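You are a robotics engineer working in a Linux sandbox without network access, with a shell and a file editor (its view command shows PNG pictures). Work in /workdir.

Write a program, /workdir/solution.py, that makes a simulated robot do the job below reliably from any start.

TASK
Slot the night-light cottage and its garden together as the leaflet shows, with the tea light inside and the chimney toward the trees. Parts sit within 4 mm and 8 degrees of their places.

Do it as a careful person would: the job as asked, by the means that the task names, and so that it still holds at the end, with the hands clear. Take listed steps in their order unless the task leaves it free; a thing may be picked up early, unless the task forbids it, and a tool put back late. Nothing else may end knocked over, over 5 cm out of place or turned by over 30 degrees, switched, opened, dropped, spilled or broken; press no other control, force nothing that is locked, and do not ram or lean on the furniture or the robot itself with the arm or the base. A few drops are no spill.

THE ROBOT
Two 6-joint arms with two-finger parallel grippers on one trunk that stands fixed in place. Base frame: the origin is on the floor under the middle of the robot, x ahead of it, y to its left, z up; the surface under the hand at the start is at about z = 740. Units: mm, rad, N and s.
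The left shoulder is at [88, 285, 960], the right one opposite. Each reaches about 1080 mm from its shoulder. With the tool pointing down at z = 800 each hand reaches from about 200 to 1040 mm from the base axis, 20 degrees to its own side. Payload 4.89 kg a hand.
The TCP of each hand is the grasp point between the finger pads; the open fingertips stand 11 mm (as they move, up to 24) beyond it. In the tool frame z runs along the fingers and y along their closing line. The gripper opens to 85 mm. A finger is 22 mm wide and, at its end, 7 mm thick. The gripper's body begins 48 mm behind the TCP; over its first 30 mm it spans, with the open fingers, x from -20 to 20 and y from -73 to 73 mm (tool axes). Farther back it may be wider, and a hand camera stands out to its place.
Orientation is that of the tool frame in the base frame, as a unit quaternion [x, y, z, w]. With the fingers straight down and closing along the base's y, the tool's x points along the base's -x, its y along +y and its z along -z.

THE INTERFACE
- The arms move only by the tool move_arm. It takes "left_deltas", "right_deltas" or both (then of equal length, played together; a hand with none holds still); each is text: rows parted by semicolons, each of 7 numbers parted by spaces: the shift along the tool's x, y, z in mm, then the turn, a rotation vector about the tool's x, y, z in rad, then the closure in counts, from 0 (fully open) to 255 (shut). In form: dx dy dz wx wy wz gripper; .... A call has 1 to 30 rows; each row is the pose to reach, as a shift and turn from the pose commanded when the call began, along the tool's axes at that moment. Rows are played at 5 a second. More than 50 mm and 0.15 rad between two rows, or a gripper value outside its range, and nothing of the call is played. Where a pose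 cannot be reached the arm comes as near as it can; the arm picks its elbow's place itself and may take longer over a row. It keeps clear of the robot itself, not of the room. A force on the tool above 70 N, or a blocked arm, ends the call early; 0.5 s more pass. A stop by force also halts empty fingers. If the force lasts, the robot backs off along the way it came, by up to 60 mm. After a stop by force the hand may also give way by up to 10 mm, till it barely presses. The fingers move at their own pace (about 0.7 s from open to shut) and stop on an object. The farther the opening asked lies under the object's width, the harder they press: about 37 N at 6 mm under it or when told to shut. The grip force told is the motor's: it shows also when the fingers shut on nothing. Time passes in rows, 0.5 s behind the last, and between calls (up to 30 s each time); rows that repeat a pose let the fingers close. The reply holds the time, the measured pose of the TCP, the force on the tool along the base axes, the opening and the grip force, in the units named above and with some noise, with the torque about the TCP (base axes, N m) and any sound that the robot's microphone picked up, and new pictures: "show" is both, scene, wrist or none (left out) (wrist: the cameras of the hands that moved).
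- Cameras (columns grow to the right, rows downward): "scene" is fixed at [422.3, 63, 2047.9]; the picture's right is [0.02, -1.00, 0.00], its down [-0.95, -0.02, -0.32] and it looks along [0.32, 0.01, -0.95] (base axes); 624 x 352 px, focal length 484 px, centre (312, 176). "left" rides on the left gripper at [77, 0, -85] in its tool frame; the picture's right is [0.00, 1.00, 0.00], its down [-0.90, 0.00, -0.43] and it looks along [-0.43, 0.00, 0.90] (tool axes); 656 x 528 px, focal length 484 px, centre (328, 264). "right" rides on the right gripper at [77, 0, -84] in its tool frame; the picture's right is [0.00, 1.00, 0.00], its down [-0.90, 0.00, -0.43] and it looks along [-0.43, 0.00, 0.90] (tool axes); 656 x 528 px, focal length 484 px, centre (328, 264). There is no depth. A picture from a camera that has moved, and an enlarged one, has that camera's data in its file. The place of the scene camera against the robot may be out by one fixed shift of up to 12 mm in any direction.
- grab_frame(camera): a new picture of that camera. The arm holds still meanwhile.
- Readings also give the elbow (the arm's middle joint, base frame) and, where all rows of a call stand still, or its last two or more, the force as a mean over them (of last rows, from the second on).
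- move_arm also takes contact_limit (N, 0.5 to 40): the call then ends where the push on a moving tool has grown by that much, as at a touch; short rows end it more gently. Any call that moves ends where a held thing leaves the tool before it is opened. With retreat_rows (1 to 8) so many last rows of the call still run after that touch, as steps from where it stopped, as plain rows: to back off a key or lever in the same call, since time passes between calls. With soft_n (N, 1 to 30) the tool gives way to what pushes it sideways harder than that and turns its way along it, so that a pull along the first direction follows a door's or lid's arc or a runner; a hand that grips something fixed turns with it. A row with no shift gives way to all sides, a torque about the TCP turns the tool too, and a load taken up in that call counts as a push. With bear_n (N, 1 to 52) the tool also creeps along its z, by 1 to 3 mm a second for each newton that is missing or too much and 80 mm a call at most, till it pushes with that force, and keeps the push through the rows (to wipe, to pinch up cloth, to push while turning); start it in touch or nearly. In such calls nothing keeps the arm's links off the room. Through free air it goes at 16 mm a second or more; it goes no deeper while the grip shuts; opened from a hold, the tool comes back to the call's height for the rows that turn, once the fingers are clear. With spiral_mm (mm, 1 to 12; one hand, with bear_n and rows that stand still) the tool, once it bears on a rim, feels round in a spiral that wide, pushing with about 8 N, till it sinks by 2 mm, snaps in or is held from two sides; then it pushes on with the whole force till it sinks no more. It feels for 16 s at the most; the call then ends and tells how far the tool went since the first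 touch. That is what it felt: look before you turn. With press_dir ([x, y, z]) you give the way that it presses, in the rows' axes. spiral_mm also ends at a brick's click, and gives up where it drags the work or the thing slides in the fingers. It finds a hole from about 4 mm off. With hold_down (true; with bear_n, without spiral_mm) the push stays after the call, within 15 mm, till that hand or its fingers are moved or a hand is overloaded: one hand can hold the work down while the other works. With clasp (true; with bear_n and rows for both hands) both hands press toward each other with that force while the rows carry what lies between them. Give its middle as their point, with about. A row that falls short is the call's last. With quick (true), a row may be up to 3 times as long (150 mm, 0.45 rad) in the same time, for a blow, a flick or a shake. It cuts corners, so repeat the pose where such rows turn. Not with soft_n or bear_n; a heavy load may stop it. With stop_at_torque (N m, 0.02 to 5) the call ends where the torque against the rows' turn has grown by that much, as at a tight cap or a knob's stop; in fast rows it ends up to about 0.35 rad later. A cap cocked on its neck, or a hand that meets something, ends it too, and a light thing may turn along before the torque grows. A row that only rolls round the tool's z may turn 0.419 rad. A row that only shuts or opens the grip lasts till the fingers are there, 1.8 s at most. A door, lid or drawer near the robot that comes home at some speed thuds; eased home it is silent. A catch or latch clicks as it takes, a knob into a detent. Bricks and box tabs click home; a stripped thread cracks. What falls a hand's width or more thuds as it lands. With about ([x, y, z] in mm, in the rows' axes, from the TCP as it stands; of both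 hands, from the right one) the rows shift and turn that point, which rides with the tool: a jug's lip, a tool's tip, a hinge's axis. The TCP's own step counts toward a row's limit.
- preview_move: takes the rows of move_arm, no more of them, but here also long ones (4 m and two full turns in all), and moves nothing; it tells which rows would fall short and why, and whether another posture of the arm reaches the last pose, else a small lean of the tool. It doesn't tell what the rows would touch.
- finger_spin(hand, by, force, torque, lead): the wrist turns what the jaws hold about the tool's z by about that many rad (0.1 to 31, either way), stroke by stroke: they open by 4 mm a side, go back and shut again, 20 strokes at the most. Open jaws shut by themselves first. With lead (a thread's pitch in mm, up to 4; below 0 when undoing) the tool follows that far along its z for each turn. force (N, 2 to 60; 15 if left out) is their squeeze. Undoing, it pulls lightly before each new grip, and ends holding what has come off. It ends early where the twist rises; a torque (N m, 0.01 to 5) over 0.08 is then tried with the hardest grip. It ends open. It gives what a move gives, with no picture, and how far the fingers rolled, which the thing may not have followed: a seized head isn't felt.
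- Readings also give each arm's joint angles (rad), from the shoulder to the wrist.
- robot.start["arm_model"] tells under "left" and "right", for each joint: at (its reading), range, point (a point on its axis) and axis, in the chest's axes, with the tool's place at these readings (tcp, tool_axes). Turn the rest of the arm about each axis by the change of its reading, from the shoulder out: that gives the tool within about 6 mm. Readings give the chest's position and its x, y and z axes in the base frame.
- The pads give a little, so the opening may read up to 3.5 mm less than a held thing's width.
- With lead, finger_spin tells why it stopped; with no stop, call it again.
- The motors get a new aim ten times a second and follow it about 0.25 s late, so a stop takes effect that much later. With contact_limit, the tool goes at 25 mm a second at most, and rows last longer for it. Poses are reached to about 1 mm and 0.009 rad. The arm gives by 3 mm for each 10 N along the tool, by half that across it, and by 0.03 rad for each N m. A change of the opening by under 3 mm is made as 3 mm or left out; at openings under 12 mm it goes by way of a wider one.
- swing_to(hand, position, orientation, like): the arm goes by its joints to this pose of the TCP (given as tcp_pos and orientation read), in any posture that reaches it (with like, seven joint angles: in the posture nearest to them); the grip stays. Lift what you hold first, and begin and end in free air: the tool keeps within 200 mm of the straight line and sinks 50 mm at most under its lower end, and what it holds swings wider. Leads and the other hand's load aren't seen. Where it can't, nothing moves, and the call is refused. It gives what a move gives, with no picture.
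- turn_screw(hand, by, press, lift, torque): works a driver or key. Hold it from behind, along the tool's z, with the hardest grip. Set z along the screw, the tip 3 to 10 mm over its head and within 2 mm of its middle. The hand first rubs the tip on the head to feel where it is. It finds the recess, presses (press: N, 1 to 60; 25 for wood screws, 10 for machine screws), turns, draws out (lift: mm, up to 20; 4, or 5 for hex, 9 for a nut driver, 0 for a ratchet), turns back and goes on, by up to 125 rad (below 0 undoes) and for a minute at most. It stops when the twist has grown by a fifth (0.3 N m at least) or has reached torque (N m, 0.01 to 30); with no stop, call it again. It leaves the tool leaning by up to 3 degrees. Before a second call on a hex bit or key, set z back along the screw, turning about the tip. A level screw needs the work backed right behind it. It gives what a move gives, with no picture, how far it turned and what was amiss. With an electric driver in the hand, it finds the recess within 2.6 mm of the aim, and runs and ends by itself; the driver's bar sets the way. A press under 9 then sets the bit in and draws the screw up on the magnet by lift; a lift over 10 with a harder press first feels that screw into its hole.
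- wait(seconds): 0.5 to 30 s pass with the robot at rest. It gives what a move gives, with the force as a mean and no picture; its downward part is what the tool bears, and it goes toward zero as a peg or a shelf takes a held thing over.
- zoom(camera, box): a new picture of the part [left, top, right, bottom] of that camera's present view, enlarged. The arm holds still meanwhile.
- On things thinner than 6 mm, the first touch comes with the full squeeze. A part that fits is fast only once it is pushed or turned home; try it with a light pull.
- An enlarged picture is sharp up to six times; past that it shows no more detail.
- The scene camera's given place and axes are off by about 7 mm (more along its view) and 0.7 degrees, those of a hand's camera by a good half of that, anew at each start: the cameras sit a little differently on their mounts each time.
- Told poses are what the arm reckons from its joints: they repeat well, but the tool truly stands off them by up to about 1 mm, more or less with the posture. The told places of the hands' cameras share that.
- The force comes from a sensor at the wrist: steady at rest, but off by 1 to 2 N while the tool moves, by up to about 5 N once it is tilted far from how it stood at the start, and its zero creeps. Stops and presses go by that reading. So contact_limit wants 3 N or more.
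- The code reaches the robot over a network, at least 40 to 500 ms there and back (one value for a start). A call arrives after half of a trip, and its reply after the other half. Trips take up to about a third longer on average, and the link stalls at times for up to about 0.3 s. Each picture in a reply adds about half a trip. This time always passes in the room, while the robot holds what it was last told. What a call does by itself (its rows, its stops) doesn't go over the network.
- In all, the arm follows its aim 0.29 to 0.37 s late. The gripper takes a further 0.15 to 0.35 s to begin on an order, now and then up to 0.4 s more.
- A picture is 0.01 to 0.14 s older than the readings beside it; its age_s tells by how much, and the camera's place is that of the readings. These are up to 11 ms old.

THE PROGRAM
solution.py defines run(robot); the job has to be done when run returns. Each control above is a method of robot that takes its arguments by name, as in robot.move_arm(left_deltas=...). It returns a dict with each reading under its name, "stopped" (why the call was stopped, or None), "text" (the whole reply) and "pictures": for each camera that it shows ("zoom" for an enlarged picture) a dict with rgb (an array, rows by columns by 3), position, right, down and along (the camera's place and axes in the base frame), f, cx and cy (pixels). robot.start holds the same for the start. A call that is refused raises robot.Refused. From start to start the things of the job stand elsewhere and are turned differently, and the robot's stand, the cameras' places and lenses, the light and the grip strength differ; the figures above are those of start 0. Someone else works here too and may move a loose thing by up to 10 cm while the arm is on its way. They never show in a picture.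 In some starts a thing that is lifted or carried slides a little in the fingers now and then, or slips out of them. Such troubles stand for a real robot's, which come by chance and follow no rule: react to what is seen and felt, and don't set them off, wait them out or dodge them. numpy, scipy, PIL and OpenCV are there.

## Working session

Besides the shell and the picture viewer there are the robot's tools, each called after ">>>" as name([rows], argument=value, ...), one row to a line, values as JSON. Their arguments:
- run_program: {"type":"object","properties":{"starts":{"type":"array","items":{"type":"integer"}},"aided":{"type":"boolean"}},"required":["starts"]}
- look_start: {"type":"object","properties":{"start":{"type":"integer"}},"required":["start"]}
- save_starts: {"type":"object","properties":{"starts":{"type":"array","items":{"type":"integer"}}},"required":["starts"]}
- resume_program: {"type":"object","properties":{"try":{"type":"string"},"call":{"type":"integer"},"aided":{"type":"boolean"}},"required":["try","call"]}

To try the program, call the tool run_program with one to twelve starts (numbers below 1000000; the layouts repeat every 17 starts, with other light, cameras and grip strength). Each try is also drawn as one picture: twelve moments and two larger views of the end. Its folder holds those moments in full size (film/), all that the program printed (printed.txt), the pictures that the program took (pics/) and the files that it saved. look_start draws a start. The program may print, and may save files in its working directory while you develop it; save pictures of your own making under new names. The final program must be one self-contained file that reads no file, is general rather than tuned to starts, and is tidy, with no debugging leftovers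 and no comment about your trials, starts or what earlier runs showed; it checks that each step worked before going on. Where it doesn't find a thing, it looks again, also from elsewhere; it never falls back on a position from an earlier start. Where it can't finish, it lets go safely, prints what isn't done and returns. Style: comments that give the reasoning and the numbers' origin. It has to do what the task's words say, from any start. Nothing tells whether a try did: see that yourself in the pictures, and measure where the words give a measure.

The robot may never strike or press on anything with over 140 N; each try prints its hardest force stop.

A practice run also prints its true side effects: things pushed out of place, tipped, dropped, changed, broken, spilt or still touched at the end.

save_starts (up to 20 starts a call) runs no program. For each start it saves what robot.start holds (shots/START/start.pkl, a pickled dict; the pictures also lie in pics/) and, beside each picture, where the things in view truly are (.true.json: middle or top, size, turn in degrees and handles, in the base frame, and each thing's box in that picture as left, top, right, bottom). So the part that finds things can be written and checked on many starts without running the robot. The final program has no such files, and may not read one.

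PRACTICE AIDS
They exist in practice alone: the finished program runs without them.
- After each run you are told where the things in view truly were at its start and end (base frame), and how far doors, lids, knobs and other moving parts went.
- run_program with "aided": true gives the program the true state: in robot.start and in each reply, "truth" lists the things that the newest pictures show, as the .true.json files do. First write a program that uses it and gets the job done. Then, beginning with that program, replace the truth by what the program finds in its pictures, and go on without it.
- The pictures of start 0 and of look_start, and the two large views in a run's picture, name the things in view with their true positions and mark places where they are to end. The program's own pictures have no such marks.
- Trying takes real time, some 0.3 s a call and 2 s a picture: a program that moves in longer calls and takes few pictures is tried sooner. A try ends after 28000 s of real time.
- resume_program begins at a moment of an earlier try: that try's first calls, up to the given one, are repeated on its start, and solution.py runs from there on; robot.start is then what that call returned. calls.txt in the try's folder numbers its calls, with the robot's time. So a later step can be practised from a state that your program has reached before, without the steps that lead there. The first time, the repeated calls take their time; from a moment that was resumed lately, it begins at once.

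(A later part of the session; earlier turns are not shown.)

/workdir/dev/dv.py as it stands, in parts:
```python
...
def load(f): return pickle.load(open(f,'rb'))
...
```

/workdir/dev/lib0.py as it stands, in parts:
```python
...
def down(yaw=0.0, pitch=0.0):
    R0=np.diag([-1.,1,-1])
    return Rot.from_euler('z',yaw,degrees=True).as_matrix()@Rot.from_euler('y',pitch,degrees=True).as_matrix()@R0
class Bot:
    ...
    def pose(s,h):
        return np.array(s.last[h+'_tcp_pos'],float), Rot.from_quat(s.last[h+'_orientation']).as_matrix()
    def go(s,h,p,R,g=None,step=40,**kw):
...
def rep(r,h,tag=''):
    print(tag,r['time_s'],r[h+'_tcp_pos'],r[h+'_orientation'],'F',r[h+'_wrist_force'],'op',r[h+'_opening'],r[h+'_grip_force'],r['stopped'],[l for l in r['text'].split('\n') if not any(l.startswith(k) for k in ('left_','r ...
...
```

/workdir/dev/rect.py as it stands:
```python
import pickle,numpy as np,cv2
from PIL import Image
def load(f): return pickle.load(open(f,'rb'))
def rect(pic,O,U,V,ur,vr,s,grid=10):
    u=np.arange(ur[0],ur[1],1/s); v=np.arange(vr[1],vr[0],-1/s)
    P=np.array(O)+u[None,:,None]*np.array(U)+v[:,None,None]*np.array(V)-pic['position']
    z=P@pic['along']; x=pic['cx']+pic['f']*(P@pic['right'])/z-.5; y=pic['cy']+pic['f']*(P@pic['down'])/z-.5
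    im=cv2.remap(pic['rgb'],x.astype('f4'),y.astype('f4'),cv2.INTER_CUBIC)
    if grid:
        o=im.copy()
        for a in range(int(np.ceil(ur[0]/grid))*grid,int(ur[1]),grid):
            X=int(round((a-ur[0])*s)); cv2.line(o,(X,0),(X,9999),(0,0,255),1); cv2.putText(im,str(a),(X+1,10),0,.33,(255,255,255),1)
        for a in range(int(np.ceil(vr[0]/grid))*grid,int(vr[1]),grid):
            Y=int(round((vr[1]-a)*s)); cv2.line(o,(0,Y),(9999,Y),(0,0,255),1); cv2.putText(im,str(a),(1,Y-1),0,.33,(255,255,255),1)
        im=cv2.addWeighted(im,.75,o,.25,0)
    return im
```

View /workdir/start0/pics/000_scene.png

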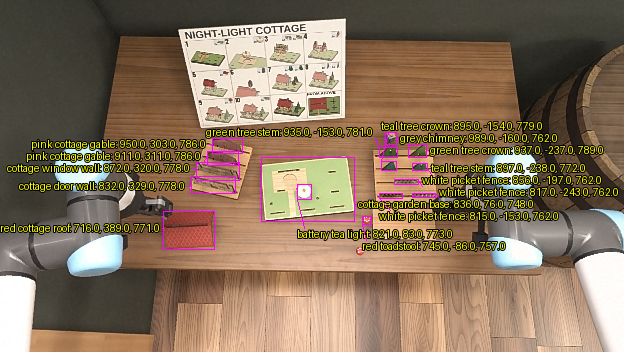

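```bash
cd /workdir; cat dev/reach.py dev/t2.py dev/mm.py; ls runs/* | head -120; cat shots/5/pics/000_scene.true.json | head -60; ls shots/5/pics
```

```text
import pickle,numpy as np,json
from scipy.spatial.transform import Rotation as Rot
from lib0 import down
def margin(h,p,z):
    s=1 if h=='left' else -1
    B=np.array([60,420*s,960.]); W=np.array(p)-242*np.array(z)-B
    r=np.hypot(W[0],W[1]); a=np.arctan2(W[1],W[0])+s*np.arcsin(134/r)
    e=np.array([np.cos(a),np.sin(a),0]); n=np.array([-e[1],e[0],0])
    a6=np.cross(z,n); a6/=np.linalg.norm(a6)
    w=W-100*a6
    return 816.8-np.hypot(w@e,w[2])
def tz(yaw,t):
    d=np.array([np.cos(np.radians(yaw)),np.sin(np.radians(yaw)),0]); t=np.radians(t)
    return d*np.sin(t)+np.array([0,0,-1])*np.cos(t)
if __name__=='__main__':
  for s in range(17):
    T={}
    for c in ['scene','left','right']:
        for t in json.load(open(f'/workdir/shots/{s}/pics/000_{c}.true.json'))['things']:
            T[(t['name'],tuple(t['centre']))]=t
    T=list(T.values())
    b=[t for t in T if 'base' in t['name']][0]; y=np.radians(b['yaw']); U=np.array([np.cos(y),np.sin(y),0]); V=np.array([-U[1],U[0],0]); c=np.array(b['centre'][:2]+[0])
    def f(h,p,yaw):
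        m=[margin(h,p,tz(yaw,t)) for t in (-30,0,30)]
        return '%4d/%4d'%(m[1],max(m))
    g=max([t for t in T if 'gable' in t['name']],key=lambda t:t['centre'][0])
    o='%2d gable '%s+f('left',g['centre'][:2]+[850],g['yaw'])
    for n in ['green tree stem','green tree crown']:
        g=[t for t in T if t['name']==n][0]; o+=' '+n[11:]+' '+f('right',g['centre'][:2]+[850],g['yaw'])
    o+=' |'
    for n,h,u,v,z,dy in [('wall','left',-46,53,840,0),('gabA','left',0,26,880,90),('gabB','left',-92,26,880,90),('roof','left',-46,26,900,0),('tree','right',73,38,880,0),('crown','right',73,38,900,90),('fence','right',-86,-62,810,0),('chim','right',-16,26,920,0)]:
        o+=' %s '%n+f(h,c+u*U+v*V+[0,0,z],b['yaw']+dy)
    print(o)
from dv import *
nocolour(); res={}
for h in HANDS:
  for sub in ([0,1,2,3,4,5,6,7],[0,1],[2,5],[3,4]):
    vs=[mkview(f'../runs/005_start5/cal_{h}{i}.pkl',h) for i in sub]
    base=Thing('base',shift(730,-45,740)@turn(Z,-92))
    mount=Freedom([(v,v.T) for v in vs],(5,5,8),.7); hands=[v.hands[0] for v in vs]
    fit(vs,[base],hands,[mount],(8,5,3,2,1))
    own=[Freedom([(v,v.tool),(v.hands[0],v.tool)],.3,.04) for v in vs]
    s=fit(vs,[base],[base]+hands,[mount,sliding([base],3,1,5)]+own,(8,4,2,1,.8,.8))
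    print(h,base.T[:3,3],round(yaw_of(base.T),2),mount.value*D6,mount.doubt*D6,np.array(s)[:3,0])
    if len(sub)==8: res[h]=inv(vs[0].told)@inv(twist([0]*6))@(vs[0].tool@inv(vs[0].hands[0].T)@vs[0].T)
pickle.dump(res,open('fix5.pkl','wb'))
R='../runs/007_start5/'; ims=[]
for n,k,T in (('light','tea light',shift(946,1,740)),('chim','chimney',shift(944,-51,740)@turn(Z,-150)),('toad','toadstool',shift(885,-23,740))):
    vs=[mkview(R+f'{n}{i}.pkl','right',res['right']) for i in (0,1)]; t=Thing(k,T)
    print(k,fit(vs,[t],[t],[sliding([t],2,2)],(2,1,.8)),t.T[:3,3]); ims+=[overlay(vs[0],[t],[t])]
sheet(ims,3,520,'b.png')
from rect import rect
ims=[]
for n,h,O,yaw in (('board','right',[857,-311,755],-91),('board','right',[735,-255,755],-91),('rackL2','left',[882.5,209,755],-98)):
    v=mkview(R+n+'.pkl',h,res[h]); T=turn(Z,yaw); O=np.array(O,float)+(T[:3,1]*20 if O[0]==857 else 0)
    pic=dict(position=v.T[:3,3],right=v.T[:3,0],down=v.T[:3,1],along=v.T[:3,2],f=v.f,cx=v.centre[0],cy=v.centre[1],rgb=v.rgb)
    ims.append(rect(pic,O,T[:3,0],T[:3,1],(-100,100),(-95,95),2.6,20))
sheet(ims,3,520,'c.png')
Image.fromarray(np.vstack([np.array(Image.open(f)) for f in ('b.png','c.png')])).save('a.png')
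import sys,numpy as np
from PIL import Image, ImageDraw
# mm.py out cols width rot files...
out=sys.argv[1]; cols=int(sys.argv[2]); W=int(sys.argv[3]); rot=int(sys.argv[4]); fs=sys.argv[5:]
ims=[Image.open(f).convert('RGB') for f in fs]
ims=[i.rotate(rot,expand=True) if rot else i for i in ims]
ims=[i.resize((W,int(i.height*W/i.width)),Image.LANCZOS) for i in ims]
H=max(i.height for i in ims); rows=(len(ims)+cols-1)//cols
M=Image.new('RGB',(W*cols,H*rows))
for k,(i,f) in enumerate(zip(ims,fs)):
    ImageDraw.Draw(i).text((3,3),'/'.join(f.split('/')[-2:])[-40:],fill=(255,255,0))
    M.paste(i,(k%cols*W,k//cols*H))
M.save(out)
runs/002_start1:
pics

runs/003_start0:
base.pkl
base.png
basez.pkl
basez.png
calls.txt
film
film.png
leaf.pkl
leaf.png
leaf0.pkl
leaf0.png
leaf1.pkl
leaf1.png
leaf2.pkl
leaf2.png
leaf3.pkl
leaf3.png
pics
printed.txt
solution.py
z_base.pkl
z_base.png
z_leaf.pkl
z_leaf.png

runs/004_start0:
Ldone.pkl
Ldone.png
Lp10.pkl
Lp10.png
Lp2.pkl
Lp2.png
Lp3.pkl
Lp3.png
Lp6.pkl
Lp6.png
Lp7.pkl
Lp7.png
Lp8.pkl
Lp8.png
Ltop.pkl
Ltop.png
calls.txt
fence.pkl
fence.png
film
film.png
leafb.pkl
leafb.png
pics
printed.txt
roof1.pkl
roof1.png
roof2.pkl
roof2.png
solution.py
toad.pkl
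toad.png
trees.pkl
trees.png
walls.pkl
walls.png
wallsz.pkl
wallsz.png

runs/005_start5:
cal_left0.pkl
cal_left0.png
cal_left1.pkl
cal_left1.png
cal_left2.pkl
cal_left2.png
cal_left3.pkl
cal_left3.png
cal_left4.pkl
cal_left4.png
cal_left5.pkl
cal_left5.png
cal_left6.pkl
cal_left6.png
cal_left7.pkl
cal_left7.png
cal_right0.pkl
cal_right0.png
cal_right1.pkl
cal_right1.png
cal_right2.pkl
cal_right2.png
cal_right3.pkl
cal_right3.png
cal_right4.pkl
cal_right4.png
cal_right5.pkl
cal_right5.png
cal_right6.pkl
cal_right6.png
cal_right7.pkl
cal_right7.png
calls.txt
calz_left0.pkl
calz_left0.png
calz_left1.pkl
calz_left1.png
calz_left2.pkl
calz_left2.png
calz_left3.pkl
calz_left3.png
calz_right0.pkl
calz_right0.png
calz_right1.pkl
calz_right1.png
calz_right2.pkl
calz_right2.png
calz_right3.pkl
calz_right3.png
film
{"time_s": 0.0, "things": [{"name": "cottage garden base", "centre": [730.0, -45.0, 748.0], "size": [244.0, 160.0, 16.0], "yaw": -92.0, "tilt": 0, "foot_top_z": [740.0, 756.0], "box": [270, 183, 379, 294]}, {"name": "battery tea light", "centre": [946.0, 1.0, 757.0], "size": [38.0, 38.0, 34.0], "yaw": 115.0, "tilt": 0, "foot_top_z": [740.0, 774.0], "box": [243, 190, 258, 205]}, {"name": "cottage door wall", "centre": [823.0, 217.0, 778.0], "size": [112.0, 5.0, 66.0], "yaw": -98.0, "tilt": 0, "foot_top_z": [744.0, 811.0], "box": [199, 272, 244, 311]}, {"name": "cottage window wall", "centre": [862.0, 212.0, 778.0], "size": [112.0, 5.0, 66.0], "yaw": -98.0, "tilt": 0, "foot_top_z": [744.0, 811.0], "box": [188, 259, 234, 298]}, {"name": "pink cottage gable", "centre": [902.0, 206.0, 786.0], "size": [80.0, 5.0, 83.0], "yaw": -98.0, "tilt": 0, "foot_top_z": [744.0, 827.0], "box": [186, 253, 219, 280]}, {"name": "pink cottage gable", "centre": [942.0, 201.0, 786.0], "size": [80.0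, 5.0, 83.0], "yaw": -98.0, "tilt": 0, "foot_top_z": [744.0, 827.0], "box": [176, 241, 209, 268]}, {"name": "red cottage roof", "centre": [700.0, 155.0, 771.0], "size": [124.0, 98.0, 61.0], "yaw": -9.0, "tilt": 0, "foot_top_z": [740.0, 801.0], "box": [250, 274, 315, 328]}, {"name": "grey chimney", "centre": [944.0, -51.0, 762.0], "size": [18.0, 20.0, 44.0], "yaw": -150.0, "tilt": 0, "foot_top_z": [740.0, 784.0], "box": [259, 176, 269, 189]}, {"name": "green tree stem", "centre": [938.0, -270.0, 781.0], "size": [50.0, 5.0, 72.0], "yaw": -91.0, "tilt": 0, "foot_top_z": [744.0, 817.0], "box": [311, 116, 324, 137]}, {"name": "green tree crown", "centre": [936.0, -354.0, 789.0], "size": [50.0, 5.0, 90.0], "yaw": -91.0, "tilt": 0, "foot_top_z": [744.0, 834.0], "box": [330, 95, 342, 119]}, {"name": "teal tree stem", "centre": [896.0, -354.0, 772.0], "size": [42.0, 5.0, 54.0], "yaw": -91.0, "tilt": 0, "foot_top_z": [744.0, 799.0], "box": [342, 108, 352, 124]}, {"name": "teal tree crown", "centre": [898.0, -270.0, 779.0], "size": [42.0, 5.0, 70.0], "yaw": -91.0, "tilt": 0, "foot_top_z": [744.0, 814.0], "box": [323, 127, 333, 145]}, {"name": "white picket fence", "centre": [818.0, -265.0, 762.0], "size": [60.0, 5.0, 36.0], "yaw": -91.0, "tilt": 0, "foot_top_z": [744.0, 780.0], "box": [343, 144, 358, 163]}, {"name": "white picket fence", "centre": [816.0, -355.0, 762.0], "size": [60.0, 5.0, 36.0], "yaw": -91.0, "tilt": 0, "foot_top_z": [744.0, 780.0], "box": [362, 123, 378, 142]}, {"name": "white picket fence", "centre": [857.0, -311.0, 762.0], "size": [60.0, 5.0, 36.0], "yaw": -91.0, "tilt": 0, "foot_top_z": [744.0, 780.0], "box": [341, 125, 357, 144]}, {"name": "red toadstool", "centre": [885.0, -23.0, 757.0], "size": [22.0, 22.0, 34.0], "yaw": -136.0, "tilt": 0, "foot_top_z": [740.0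, 774.0], "box": [269, 198, 278, 207]}]}000_left.json
000_left.png
000_left.true.json
000_right.json
000_right.png
000_right.true.json
000_scene.json
000_scene.png
000_scene.true.json
```

```bash
cd /workdir; python3 dev/mm.py dev/a.png 2 760 0 runs/003_start0/leaf0.png runs/003_start0/leaf1.png runs/003_start0/leaf2.png runs/003_start0/leaf3.png; cat solution.py; ls runs/008_start5 runs/008_start5/film
```

```text
import numpy as np, pickle
from scipy.spatial.transform import Rotation as Rot
def down(yaw=0.0, pitch=0.0):
    R0=np.diag([-1.,1,-1])
    return Rot.from_euler('z',yaw,degrees=True).as_matrix()@Rot.from_euler('y',pitch,degrees=True).as_matrix()@R0
class Bot:
    def __init__(s,robot):
        s.r=robot; s.last=robot.start; s.g={'left':0,'right':0}; s.n=0
    def pose(s,h):
        return np.array(s.last[h+'_tcp_pos'],float), Rot.from_quat(s.last[h+'_orientation']).as_matrix()
    def go(s,h,p,R,g=None,step=40,**kw):
        p0,R0=s.pose(h)
        if g is not None: s.g[h]=g
        d=R0.T@(np.array(p,float)-p0); w=Rot.from_matrix(R0.T@R).as_rotvec()
        n=int(max(1,np.ceil(np.linalg.norm(d)/step),np.ceil(np.linalg.norm(w)/0.14)))
        rows=[list(d*k/n)+list(w*k/n)+[s.g[h]] for k in range(1,n+1)]
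        rows+= [rows[-1]]*1
        t=';'.join(' '.join('%.4f'%v for v in r[:6])+' %d'%r[6] for r in rows)
        s.last=s.r.move_arm(**{h+'_deltas':t},**kw)
        return s.last
    def save(s,name,pic,extra=None):
        from PIL import Image
        Image.fromarray(pic['rgb']).save(name+'.png')
        pickle.dump((pic,{k:v for k,v in s.last.items() if k!='pictures'},extra),open(name+'.pkl','wb'))
    def grab(s,cam,name):
        r=s.r.grab_frame(camera=cam); s.save(name,r['pictures'][cam],r.get('truth')); return r['pictures'][cam]
    def zoom(s,cam,box,name):
        r=s.r.zoom(camera=cam,box=[int(b) for b in box]); s.save(name,r['pictures']['zoom'],r.get('truth')); return r['pictures']['zoom']
def proj(pic,P):
    d=np.array(P,float)-pic['position']
    z=d@pic['along']
    return np.array([pic['cx']+pic['f']*(d@pic['right'])/z, pic['cy']+pic['f']*(d@pic['down'])/z]),z
def zoomat(b,h,P,size,name):
    pic=b.r.grab_frame(camera=h)['pictures'][h]
    (u,v),z=proj(pic,P); w=min(327,size*pic['f']/z/2); hh=w*528/656
    u=np.clip(u,w,656-w); v=np.clip(v,hh,528-hh)
    return b.zoom(h,[u-w,v-hh,u+w,v+hh],name)
def look(b,h,P,dist,yaw,pitch,off=0.2):
    R=down(yaw,pitch)
    al=R@np.array([-0.43,0,0.9]); dn=R@np.array([-0.9,0,-0.43])
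    d=al-off*dn; d/=np.linalg.norm(d)
    cam=np.array(P)-d*dist
    r=b.go(h,cam-R@np.array([77,0,-85.]),R)
    l=[l for l in r['text'].split('\n') if 'reach' in l]
    if l: print(l)
def rep(r,h,tag=''):
    print(tag,r['time_s'],r[h+'_tcp_pos'],r[h+'_orientation'],'F',r[h+'_wrist_force'],'op',r[h+'_opening'],r[h+'_grip_force'],r['stopped'],[l for l in r['text'].split('\n') if not any(l.startswith(k) for k in ('left_','right_','chest','time_s','left joints','right joints'))])
def thing(robot,name,k=0):
    return [t for t in robot.start['truth'] if name in t['name']][k]
def run(robot):
    b=Bot(robot)
    h='right'; R=down(80); T=np.array([760,-80,830.])
    b.go(h,T,R); q0=np.array(b.last['right_joint angles'])
    def pr(tag):
        print(tag,np.round(R.T@(b.pose(h)[0]-T),1),np.round(np.degrees(Rot.from_matrix(R.T@b.pose(h)[1]).as_rotvec()),1),np.round(1000*(np.array(b.last['right_joint angles'])-q0)).astype(int))
    for i in range(14):
        b.last=robot.move_arm(right_deltas='0 0.3 0 0 0 0 0'); pr('y%.1f'%(0.3*i+.3))
    b.last=robot.wait(seconds=3); pr('wait')
    b.last=robot.move_arm(right_deltas='0 -4.2 0 0 0 0 0'); pr('back')
    for i in range(3):
        b.last=robot.move_arm(right_deltas='0 0 -5 0 0 0 0'); b.last=robot.move_arm(right_deltas='0 0 5 0 0 0 0'); pr('updown')
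    for i in range(8):
        b.last=robot.move_arm(right_deltas='0 0 1 0 0 0 0'); pr('z')
    for i in range(3):
        b.last=robot.move_arm(right_deltas='0 0 0.5 0 0 0 0',soft_n=2); pr('soft')
    def base():
        t=[t for t in robot.grab_frame(camera='scene')['truth'] if 'base' in t['name']]; return t and (t[0]['centre'],t[0]['yaw'])
    for N,sg,g in ((20,1,60),(20,-1,0),(30,1,255)):
        b.go(h,[720,-60,830],down(0),g)
        b.go(h,[720,-60,760],down(0),step=10,contact_limit=4); print(base())
        rows=';'.join(['0 0 0 0 0 0 %d'%g]*4+[f'{-2*k*sg} 0 0 0 0 {0.02*k*sg} {g}' for k in range(1,16)])
        b.last=robot.move_arm(right_deltas=rows,bear_n=N); rep(b.last,h,'drag')
        b.go(h,b.pose(h)[0]+[0,0,60],b.pose(h)[1]); print(base())
runs/008_start5:
calls.txt
film
film.png
pics
printed.txt
solution.py

runs/008_start5/film:
00_0s.png
01_11s.png
02_23s.png
03_29s.png
04_41s.png
05_52s.png
06_60s.png
07_66s.png
08_72s.png
09_78s.png
10_85s.png
11_85s.png
```

View /workdir/dev/a.png

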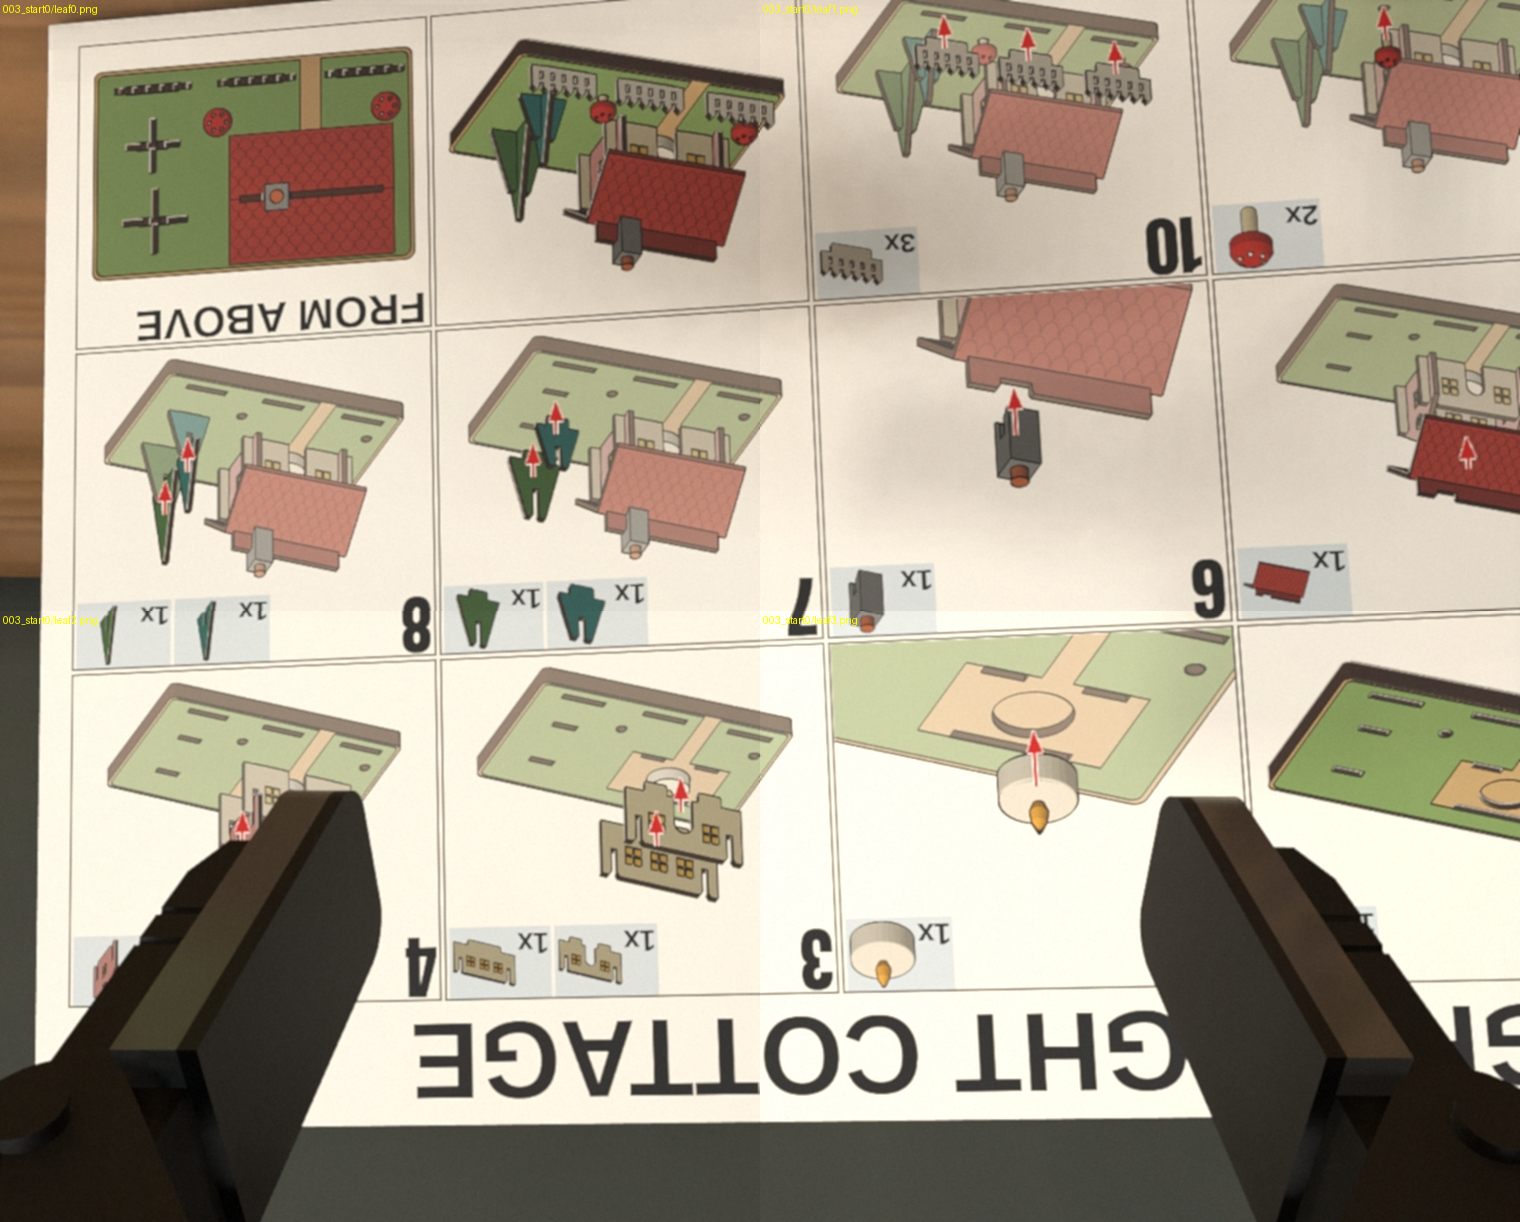

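```bash
cd /workdir; cat dev/lib0.py > solution.py; cat >> solution.py <<'EOF'
def rz(a): return Rot.from_euler('z',a,degrees=True).as_matrix()
def run(robot):
    b=Bot(robot); h='right'
    def base():
        t=[t for t in robot.grab_frame(camera='scene')['truth'] if 'base' in t['name']]; return t and (t[0]['centre'],t[0]['yaw'])
    # fence at (818,-265), plane along y: closing along x -> yaw 89
    R=down(89)
    b.go(h,[818,-265,860],R,215); b.go(h,[818,-265,790],R,step=20); b.go(h,[818,-265,790],R,255); b.go(h,[818,-265,790],R,255); rep(b.last,h,'grip')
    b.go(h,[818,-265,860],R,step=15)
    B=np.array([730,-45,0.]); M=rz(-92); R=down(88)
    P=B+M@[76,-64,0]; v=M[:,1]
    # foot is 45.5 under the TCP: touch at 801.5, seated at 791
    b.go(h,P+[0,0,860],R)
    for off in (-2,-1.5,-1,-.5,0,.5,1,1.5,2):
        b.go(h,P+v*off+[0,0,806],R,step=20)
        r=b.go(h,P+v*off+[0,0,788],R,step=3,contact_limit=5)
        print(off,np.round(M.T@(b.pose(h)[0]-P),1),r[h+'_wrist_force'],r[h+'_ft_torque'],r['stopped'] and r['stopped'][:30],r['time_s'])
        b.go(h,b.pose(h)[0]*[1,1,0]+[0,0,806],R,step=5)
    print(base())
    for off,N in ((1.5,6),(-1.5,6),(2.5,10),(-2.5,10)):
        b.go(h,P+v*off+[0,0,804],R,step=20)
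        b.last=r=robot.move_arm(right_deltas=';'.join(['0 0 0 0 0 0 255']*5),bear_n=N,spiral_mm=4)
        print(off,np.round(M.T@(b.pose(h)[0]-P),1)); rep(r,h,'spiral')
        b.go(h,b.pose(h)[0]*[1,1,0]+[0,0,806],R,step=5); print(base())
EOF
```

```text
(no output)
```

>>> run_program(starts=[5], aided=true)

```text
start 5: the program ran to its end; ended at 111 s after 50 calls; force stops 0; side effects: cottage fence is still touched; picture: runs/009_start5/film.png
truly, at the start (base frame, mm): cottage garden base middle [730.0, -45.0, 748.0], turned -92.0 degrees; battery tea light middle [946.0, 1.0, 757.0], turned 115.0 degrees; cottage door wall middle [823.0, 217.0, 778.0], turned -98.0 degrees; cottage window wall middle [862.0, 212.0, 778.0], turned -98.0 degrees; pink cottage gable middle [902.0, 206.0, 786.0], turned -98.0 degrees; pink cottage gable middle [942.0, 201.0, 786.0], turned -98.0 degrees; red cottage roof middle [700.0, 155.0, 771.0], turned -9.0 degrees; grey chimney middle [944.0, -51.0, 762.0], turned -150.0 degrees; green tree stem middle [938.0, -270.0, 781.0], turned -91.0 degrees; green tree crown middle [936.0, -354.0, 789.0], turned -91.0 degrees; teal tree stem middle [896.0, -354.0, 772.0], turned -91.0 degrees; teal tree crown middle [898.0, -270.0, 779.0], turned -91.0 degrees; white picket fence middle [818.0, -265.0, 762.0], turned -91.0 degrees; white picket fence middle [816.0, -355.0, 762.0], turned -91.0 degrees; white picket fence middle [857.0, -311.0, 762.0], turned -91.0 degrees; red toadstool middle [885.0, -23.0, 757.0], turned -136.0 degrees
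truly, at the end (base frame, mm): cottage garden base middle [729.0, -46.0, 748.0], turned -93.0 degrees; battery tea light middle [946.0, 1.0, 757.0], turned 115.0 degrees; cottage door wall middle [823.0, 217.0, 778.0], turned -98.0 degrees; cottage window wall middle [862.0, 212.0, 778.0], turned -98.0 degrees; pink cottage gable middle [902.0, 206.0, 786.0], turned -98.0 degrees; pink cottage gable middle [942.0, 201.0, 786.0], turned -98.0 degrees; red cottage roof middle [700.0, 155.0, 771.0], turned -9.0 degrees; grey chimney middle [944.0, -51.0, 762.0], turned -150.0 degrees; green tree stem middle [938.0, -270.0, 781.0], turned -91.0 degrees; green tree crown middle [936.0, -354.0, 789.0], turned -91.0 degrees; teal tree stem middle [896.0, -354.0, 772.0], turned -91.0 degrees; teal tree crown middle [898.0, -270.0, 779.0], turned -91.0 degrees; white picket fence middle [661.0, -119.0, 782.0], turned -92.0 degrees; white picket fence middle [816.0, -355.0, 762.0], turned -91.0 degrees; white picket fence middle [857.0, -311.0, 762.0], turned -91.0 degrees; red toadstool middle [885.0, -23.0, 757.0], turned -136.0 degrees
] stopped in row 4 (right hand): 20.6
-1 [  0.   -1.6 801.7] [0.0, -0.3, 1.5] [0.04, 0.02, 0.02] stopped in row 4 (right hand): 25.1
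-0.5 [ 4.000e-01 -1.000e+00  7.911e+02] [0.1, -0.3, 1.0] [0.06, -0.02, -0.02] stopped in row 7 (right hand): 30.3
0 [ 2.00e-01 -2.00e-01  7.91e+02] [-0.4, -0.1, 1.3] [-0.01, -0.02, 0.02] stopped in row 8 (right hand): 35.9
0.5 [-1.000e-01  5.000e-01  8.006e+02] [-0.4, -0.2, -0.1] [0.02, -0.06, -0.01] stopped in row 4 (right hand): 40.7
1 [-4.000e-01  1.200e+00  7.995e+02] [-0.2, 0.0, -0.4] [-0.01, -0.04, 0.0] stopped in row 5 (right hand): 45.5
1.5 [-5.000e-01  1.100e+00  7.908e+02] [-0.2, 0.1, 0.8] [-0.02, -0.04, 0.0] stopped in row 8 (right hand): 51.0
2 [  0.    2.2 791. ] [-0.2, -0.1, 0.5] [0.03, -0.04, 0.02] stopped in row 8 (right hand): 56.8
([732.0, -45.0, 748.0], -92.0)
1.5 [6.000e-01 1.500e+00 7.878e+02]
spiral 79.1 [664.9, -119.4, 787.8] [-0.69, 0.724, -0.001, -0.001] F [0.1, 1.4, 5.6] op 5.3 27.5 None ['the right tool went since the first touch: [0.0, -0.4, -2.9]']
([731.0, -46.0, 748.0], -92.0)
-1.5 [ 1.000e+00 -2.000e-01  7.878e+02]
spiral 88.8 [663.2, -119.7, 787.8] [-0.695, 0.719, -0.001, 0.001] F [-0.4, -0.5, 0.5] op 4.8 26.8 stopped in row 5 (right hand): it sank and bears again, or is held from two sides; the commanded pose is now the measured one ['the right tool went since the first touch: [1.0, -1.1, -10.6]', 'stopped in row 5 (right hand): it sank and bears again, or is held from two sides; the commanded pose is now the measured one']
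([730.0, -47.0, 748.0], -92.0)
2.5 [  0.8  -0.9 787.4]
spiral 99.3 [662.5, -119.5, 787.4] [-0.695, 0.719, 0.0, 0.0] F [-0.6, -0.6, 1.0] op 4.8 27.4 stopped in row 5 (right hand): it sank and bears again, or is held from two sides; the commanded pose is now the measured one ['the right tool went since the first touch: [-3.6, -0.7, -10.8]', 'stopped in row 5 (right hand): it sank and bears again, or is held from two sides; the commanded pose is now the measured one']
([730.0, -46.0, 748.0], -92.0)
-2.5 [ 4.000e-01 -1.600e+00  7.872e+02]
spiral 108.6 [661.8, -119.1, 787.2] [-0.695, 0.719, 0.0, 0.0] F [-0.1, -0.6, 0.7] op 4.8 27.4 stopped in row 5 (right hand): it sank and bears again, or is held from two sides; the commanded pose is now the measured one ['the right tool went since the first touch: [0.6, -0.3, -10.7]', 'stopped in row 5 (right hand): it sank and bears again, or is held from two sides; the commanded pose is now the measured one']
([729.0, -46.0, 748.0], -93.0)
```

```bash
cd /workdir; python3 - <<'EOF'
import pickle,numpy as np
s=pickle.load(open('shots/0/start.pkl','rb')); print([k for k in s])
m=s['arm_model']; print({k:type(v) for k,v in m.items()}); print(m['left'])
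for i in range(17):
    s=pickle.load(open(f'shots/{i}/start.pkl','rb')); print(i,s['chest position'],s['left_tcp_pos'],s['right_tcp_pos'],s['left_orientation'][0],s['right_orientation'][0],[round(p['f']) for p in s['pictures'].values()])
EOF
```

```text
['stopped', 'text', 'time_s', 'left_tcp_pos', 'left_orientation', 'left_wrist_force', 'left_ft_torque', 'left_opening', 'left_grip_force', 'left_joint angles', 'left_elbow', 'right_tcp_pos', 'right_orientation', 'right_wrist_force', 'right_ft_torque', 'right_opening', 'right_grip_force', 'right_joint angles', 'right_elbow', 'chest position', 'chest axes', 'pictures', 'arm_model']
{'left': <class 'dict'>, 'right': <class 'dict'>}
{'at': [-0.20682, 0.28519, 0.0, 1.46677, 1.75126, 1.57062, -0.20752], 'range': [[-2.96706, 2.96706], [-1.65806, 1.95477], [0.0, 0.0], [0.03491, 2.86234], [-1.15192, 4.76475], [-2.96706, 2.96706], [-3.05433, 3.05433]], 'point': [[60.0, 420.0, 0.0], [88.3, 284.9, 0.0], [88.3, 284.9, 0.0], [178.5, 437.7, 407.8], [555.8, 516.9, 337.2], [581.9, 392.6, 337.2], [679.7, 413.1, 237.1]], 'axis': [[0.0, 0.0, -1.0], [-0.2054, 0.9787, 0.0], [0.0, 0.0, 0.0], [-0.2054, 0.9787, 0.0], [0.2054, -0.9787, 0.0], [0.9787, 0.2054, -0.0008], [0.0007, 0.0004, 1.0]], 'slides': [False, False, False, False, False, False, False], 'tcp': [679.6, 413.0, 95.0], 'tool_axes': [[-1.0, 0.0006, 0.0007], [0.0006, 1.0, -0.0004], [-0.0007, -0.0004, -1.0]]}
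0 [0.1, 0.0, 959.8] [679.7, 412.8, 1055.0] [706.9, -267.6, 1004.5] 0.0 0.0 [484, 484, 484]
1 [-0.1, 0.1, 959.8] [677.1, 283.2, 1025.4] [612.9, -283.5, 1014.9] -0.004 0.0 [396, 484, 484]
2 [-0.1, -0.1, 959.9] [579.8, 271.7, 1054.9] [633.4, -347.9, 1023.6] 0.0 0.0 [484, 484, 484]
3 [-0.1, -0.1, 960.2] [608.2, 184.2, 997.4] [375.5, -632.0, 1054.8] 0.0 0.0 [484, 484, 484]
4 [0.1, 0.0, 960.0] [581.1, 278.2, 1030.3] [600.0, -283.4, 1069.2] -0.001 0.001 [417, 484, 484]
5 [-0.0, 0.0, 959.9] [625.2, 224.7, 1074.8] [678.8, -304.7, 1072.1] 0.001 0.0 [373, 484, 484]
6 [-0.1, 0.1, 960.0] [660.3, 324.6, 1085.5] [580.3, -212.0, 994.6] 0.0 0.0 [416, 484, 484]
7 [0.3, 0.0, 960.1] [555.3, 227.5, 989.4] [391.7, -614.5, 980.6] 0.0 0.001 [420, 484, 484]
8 [-0.0, -0.2, 960.1] [543.3, 137.4, 1077.5] [514.4, -223.8, 1029.6] 0.0 0.0 [350, 484, 484]
9 [0.1, -0.1, 959.9] [609.1, 189.5, 1014.1] [638.2, -280.4, 1063.0] 0.0 0.0 [377, 484, 484]
10 [0.1, -0.1, 959.9] [550.2, 105.5, 1018.4] [543.5, -291.9, 1039.8] 0.0 -0.001 [327, 484, 484]
11 [-0.1, 0.1, 960.1] [639.8, 185.6, 1033.1] [695.9, -309.8, 987.4] 0.001 0.0 [484, 484, 484]
12 [0.0, -0.2, 960.1] [539.3, 287.0, 1018.7] [554.5, -215.3, 1039.0] 0.001 0.0 [334, 484, 484]
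13 [0.1, -0.0, 960.1] [619.7, 290.2, 999.9] [679.1, -197.8, 996.7] 0.0 0.0 [346, 484, 484]
14 [0.0, 0.0, 960.1] [663.2, 345.7, 984.9] [515.3, -220.4, 1038.1] 0.0 0.0 [465, 484, 484]
15 [0.0, -0.1, 959.9] [647.0, 293.8, 1029.4] [572.1, -191.6, 1000.9] 0.001 -0.001 [355, 484, 484]
16 [0.1, 0.1, 959.9] [602.5, 187.6, 1065.0] [518.4, -212.8, 1079.5] 0.0 -0.001 [441, 484, 484]
```

>>> save_starts(starts=[17,18,22,34,1000,1001,5003,77777])

```text
shots/17: start.pkl, pics/000_scene.true.json, pics/000_right.true.json, pics/000_left.true.json
shots/18: start.pkl, pics/000_scene.true.json, pics/000_right.true.json, pics/000_left.true.json
shots/22: start.pkl, pics/000_scene.true.json, pics/000_right.true.json, pics/000_left.true.json
shots/34: start.pkl, pics/000_scene.true.json, pics/000_right.true.json, pics/000_left.true.json
shots/1000: start.pkl, pics/000_scene.true.json, pics/000_right.true.json, pics/000_left.true.json
shots/1001: start.pkl, pics/000_scene.true.json, pics/000_right.true.json, pics/000_left.true.json
shots/5003: start.pkl, pics/000_scene.true.json, pics/000_right.true.json, pics/000_left.true.json
shots/77777: start.pkl, pics/000_scene.true.json, pics/000_right.true.json, pics/000_left.true.json
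```

```bash
cd /workdir; python3 - <<'EOF'
import pickle,numpy as np,json
for i in (0,17,34,1,18,5,22,14,1000,15,1001,5003,77777,2):
    s=pickle.load(open(f'shots/{i}/start.pkl','rb')); T=json.load(open(f'shots/{i}/pics/000_scene.true.json'))['things']
    print(i,i%17,s['left_tcp_pos'],[(t['centre'],t['yaw']) for t in T if any(k in t['name'] for k in('base','light','roof'))],[round(p['f']) for p in s['pictures'].values()])
EOF
python3 dev/mm.py dev/a.png 4 400 0 shots/{0,17,34,5,22,5003,1000,1001}/pics/000_scene.png shots/{0,17,34,5,22,5003,1000,1001}/pics/000_left.png
```

```text
0 0 [679.7, 412.8, 1055.0] [([836.0, 76.0, 748.0], -83.0), ([821.0, 83.0, 773.0], 87.0), ([716.0, 389.0, 771.0], 94.0)] [484, 484, 484]
17 0 [569.7, 273.4, 1051.7] [([836.0, 76.0, 748.0], -83.0), ([821.0, 83.0, 773.0], 87.0), ([716.0, 389.0, 771.0], 94.0)] [448, 484, 484]
34 0 [627.3, 250.9, 1069.7] [([836.0, 76.0, 748.0], -83.0), ([821.0, 83.0, 773.0], 87.0), ([716.0, 389.0, 771.0], 94.0)] [310, 484, 484]
1 1 [677.1, 283.2, 1025.4] [([820.0, 68.0, 748.0], 141.0), ([817.0, -313.0, 757.0], 160.0), ([713.0, 334.0, 771.0], -128.0)] [396, 484, 484]
18 1 [639.7, 251.6, 1061.4] [([820.0, 68.0, 748.0], 141.0), ([817.0, -313.0, 757.0], 160.0), ([713.0, 334.0, 771.0], -128.0)] [474, 484, 484]
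5 5 [625.2, 224.7, 1074.8] [([730.0, -45.0, 748.0], -92.0), ([946.0, 1.0, 757.0], 115.0), ([700.0, 155.0, 771.0], -9.0)] [373, 484, 484]
22 5 [532.1, 176.6, 1024.0] [([730.0, -45.0, 748.0], -92.0), ([946.0, 1.0, 757.0], 115.0), ([700.0, 155.0, 771.0], -9.0)] [347, 484, 484]
14 14 [663.2, 345.7, 984.9] [([842.0, 24.0, 748.0], -101.0), ([888.0, 66.0, 773.0], -52.0), ([703.0, 335.0, 771.0], 57.0)] [465, 484, 484]
1000 14 [670.5, 284.8, 1013.1] [([842.0, 24.0, 748.0], -101.0), ([888.0, 66.0, 773.0], -52.0), ([703.0, 335.0, 771.0], 57.0)] [484, 484, 484]
15 15 [647.0, 293.8, 1029.4] [([878.0, 9.0, 748.0], 78.0), ([670.0, -188.0, 763.0], 15.0), ([691.0, 173.0, 771.0], -97.0)] [355, 484, 484]
1001 15 [565.3, 293.5, 980.9] [([878.0, 9.0, 748.0], 78.0), ([670.0, -188.0, 763.0], 15.0), ([691.0, 173.0, 771.0], -97.0)] [398, 484, 484]
5003 5 [611.5, 155.2, 991.8] [([730.0, -45.0, 748.0], -92.0), ([946.0, 1.0, 757.0], 115.0), ([700.0, 155.0, 771.0], -9.0)] [375, 484, 484]
77777 2 [660.3, 325.8, 1036.9] [([845.0, 10.0, 748.0], -90.0), ([889.0, -81.0, 773.0], 142.0), ([709.0, 224.0, 771.0], -70.0)] [484, 484, 484]
2 2 [579.8, 271.7, 1054.9] [([845.0, 10.0, 748.0], -90.0), ([889.0, -81.0, 773.0], 142.0), ([709.0, 224.0, 771.0], -70.0)] [484, 484, 484]
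```

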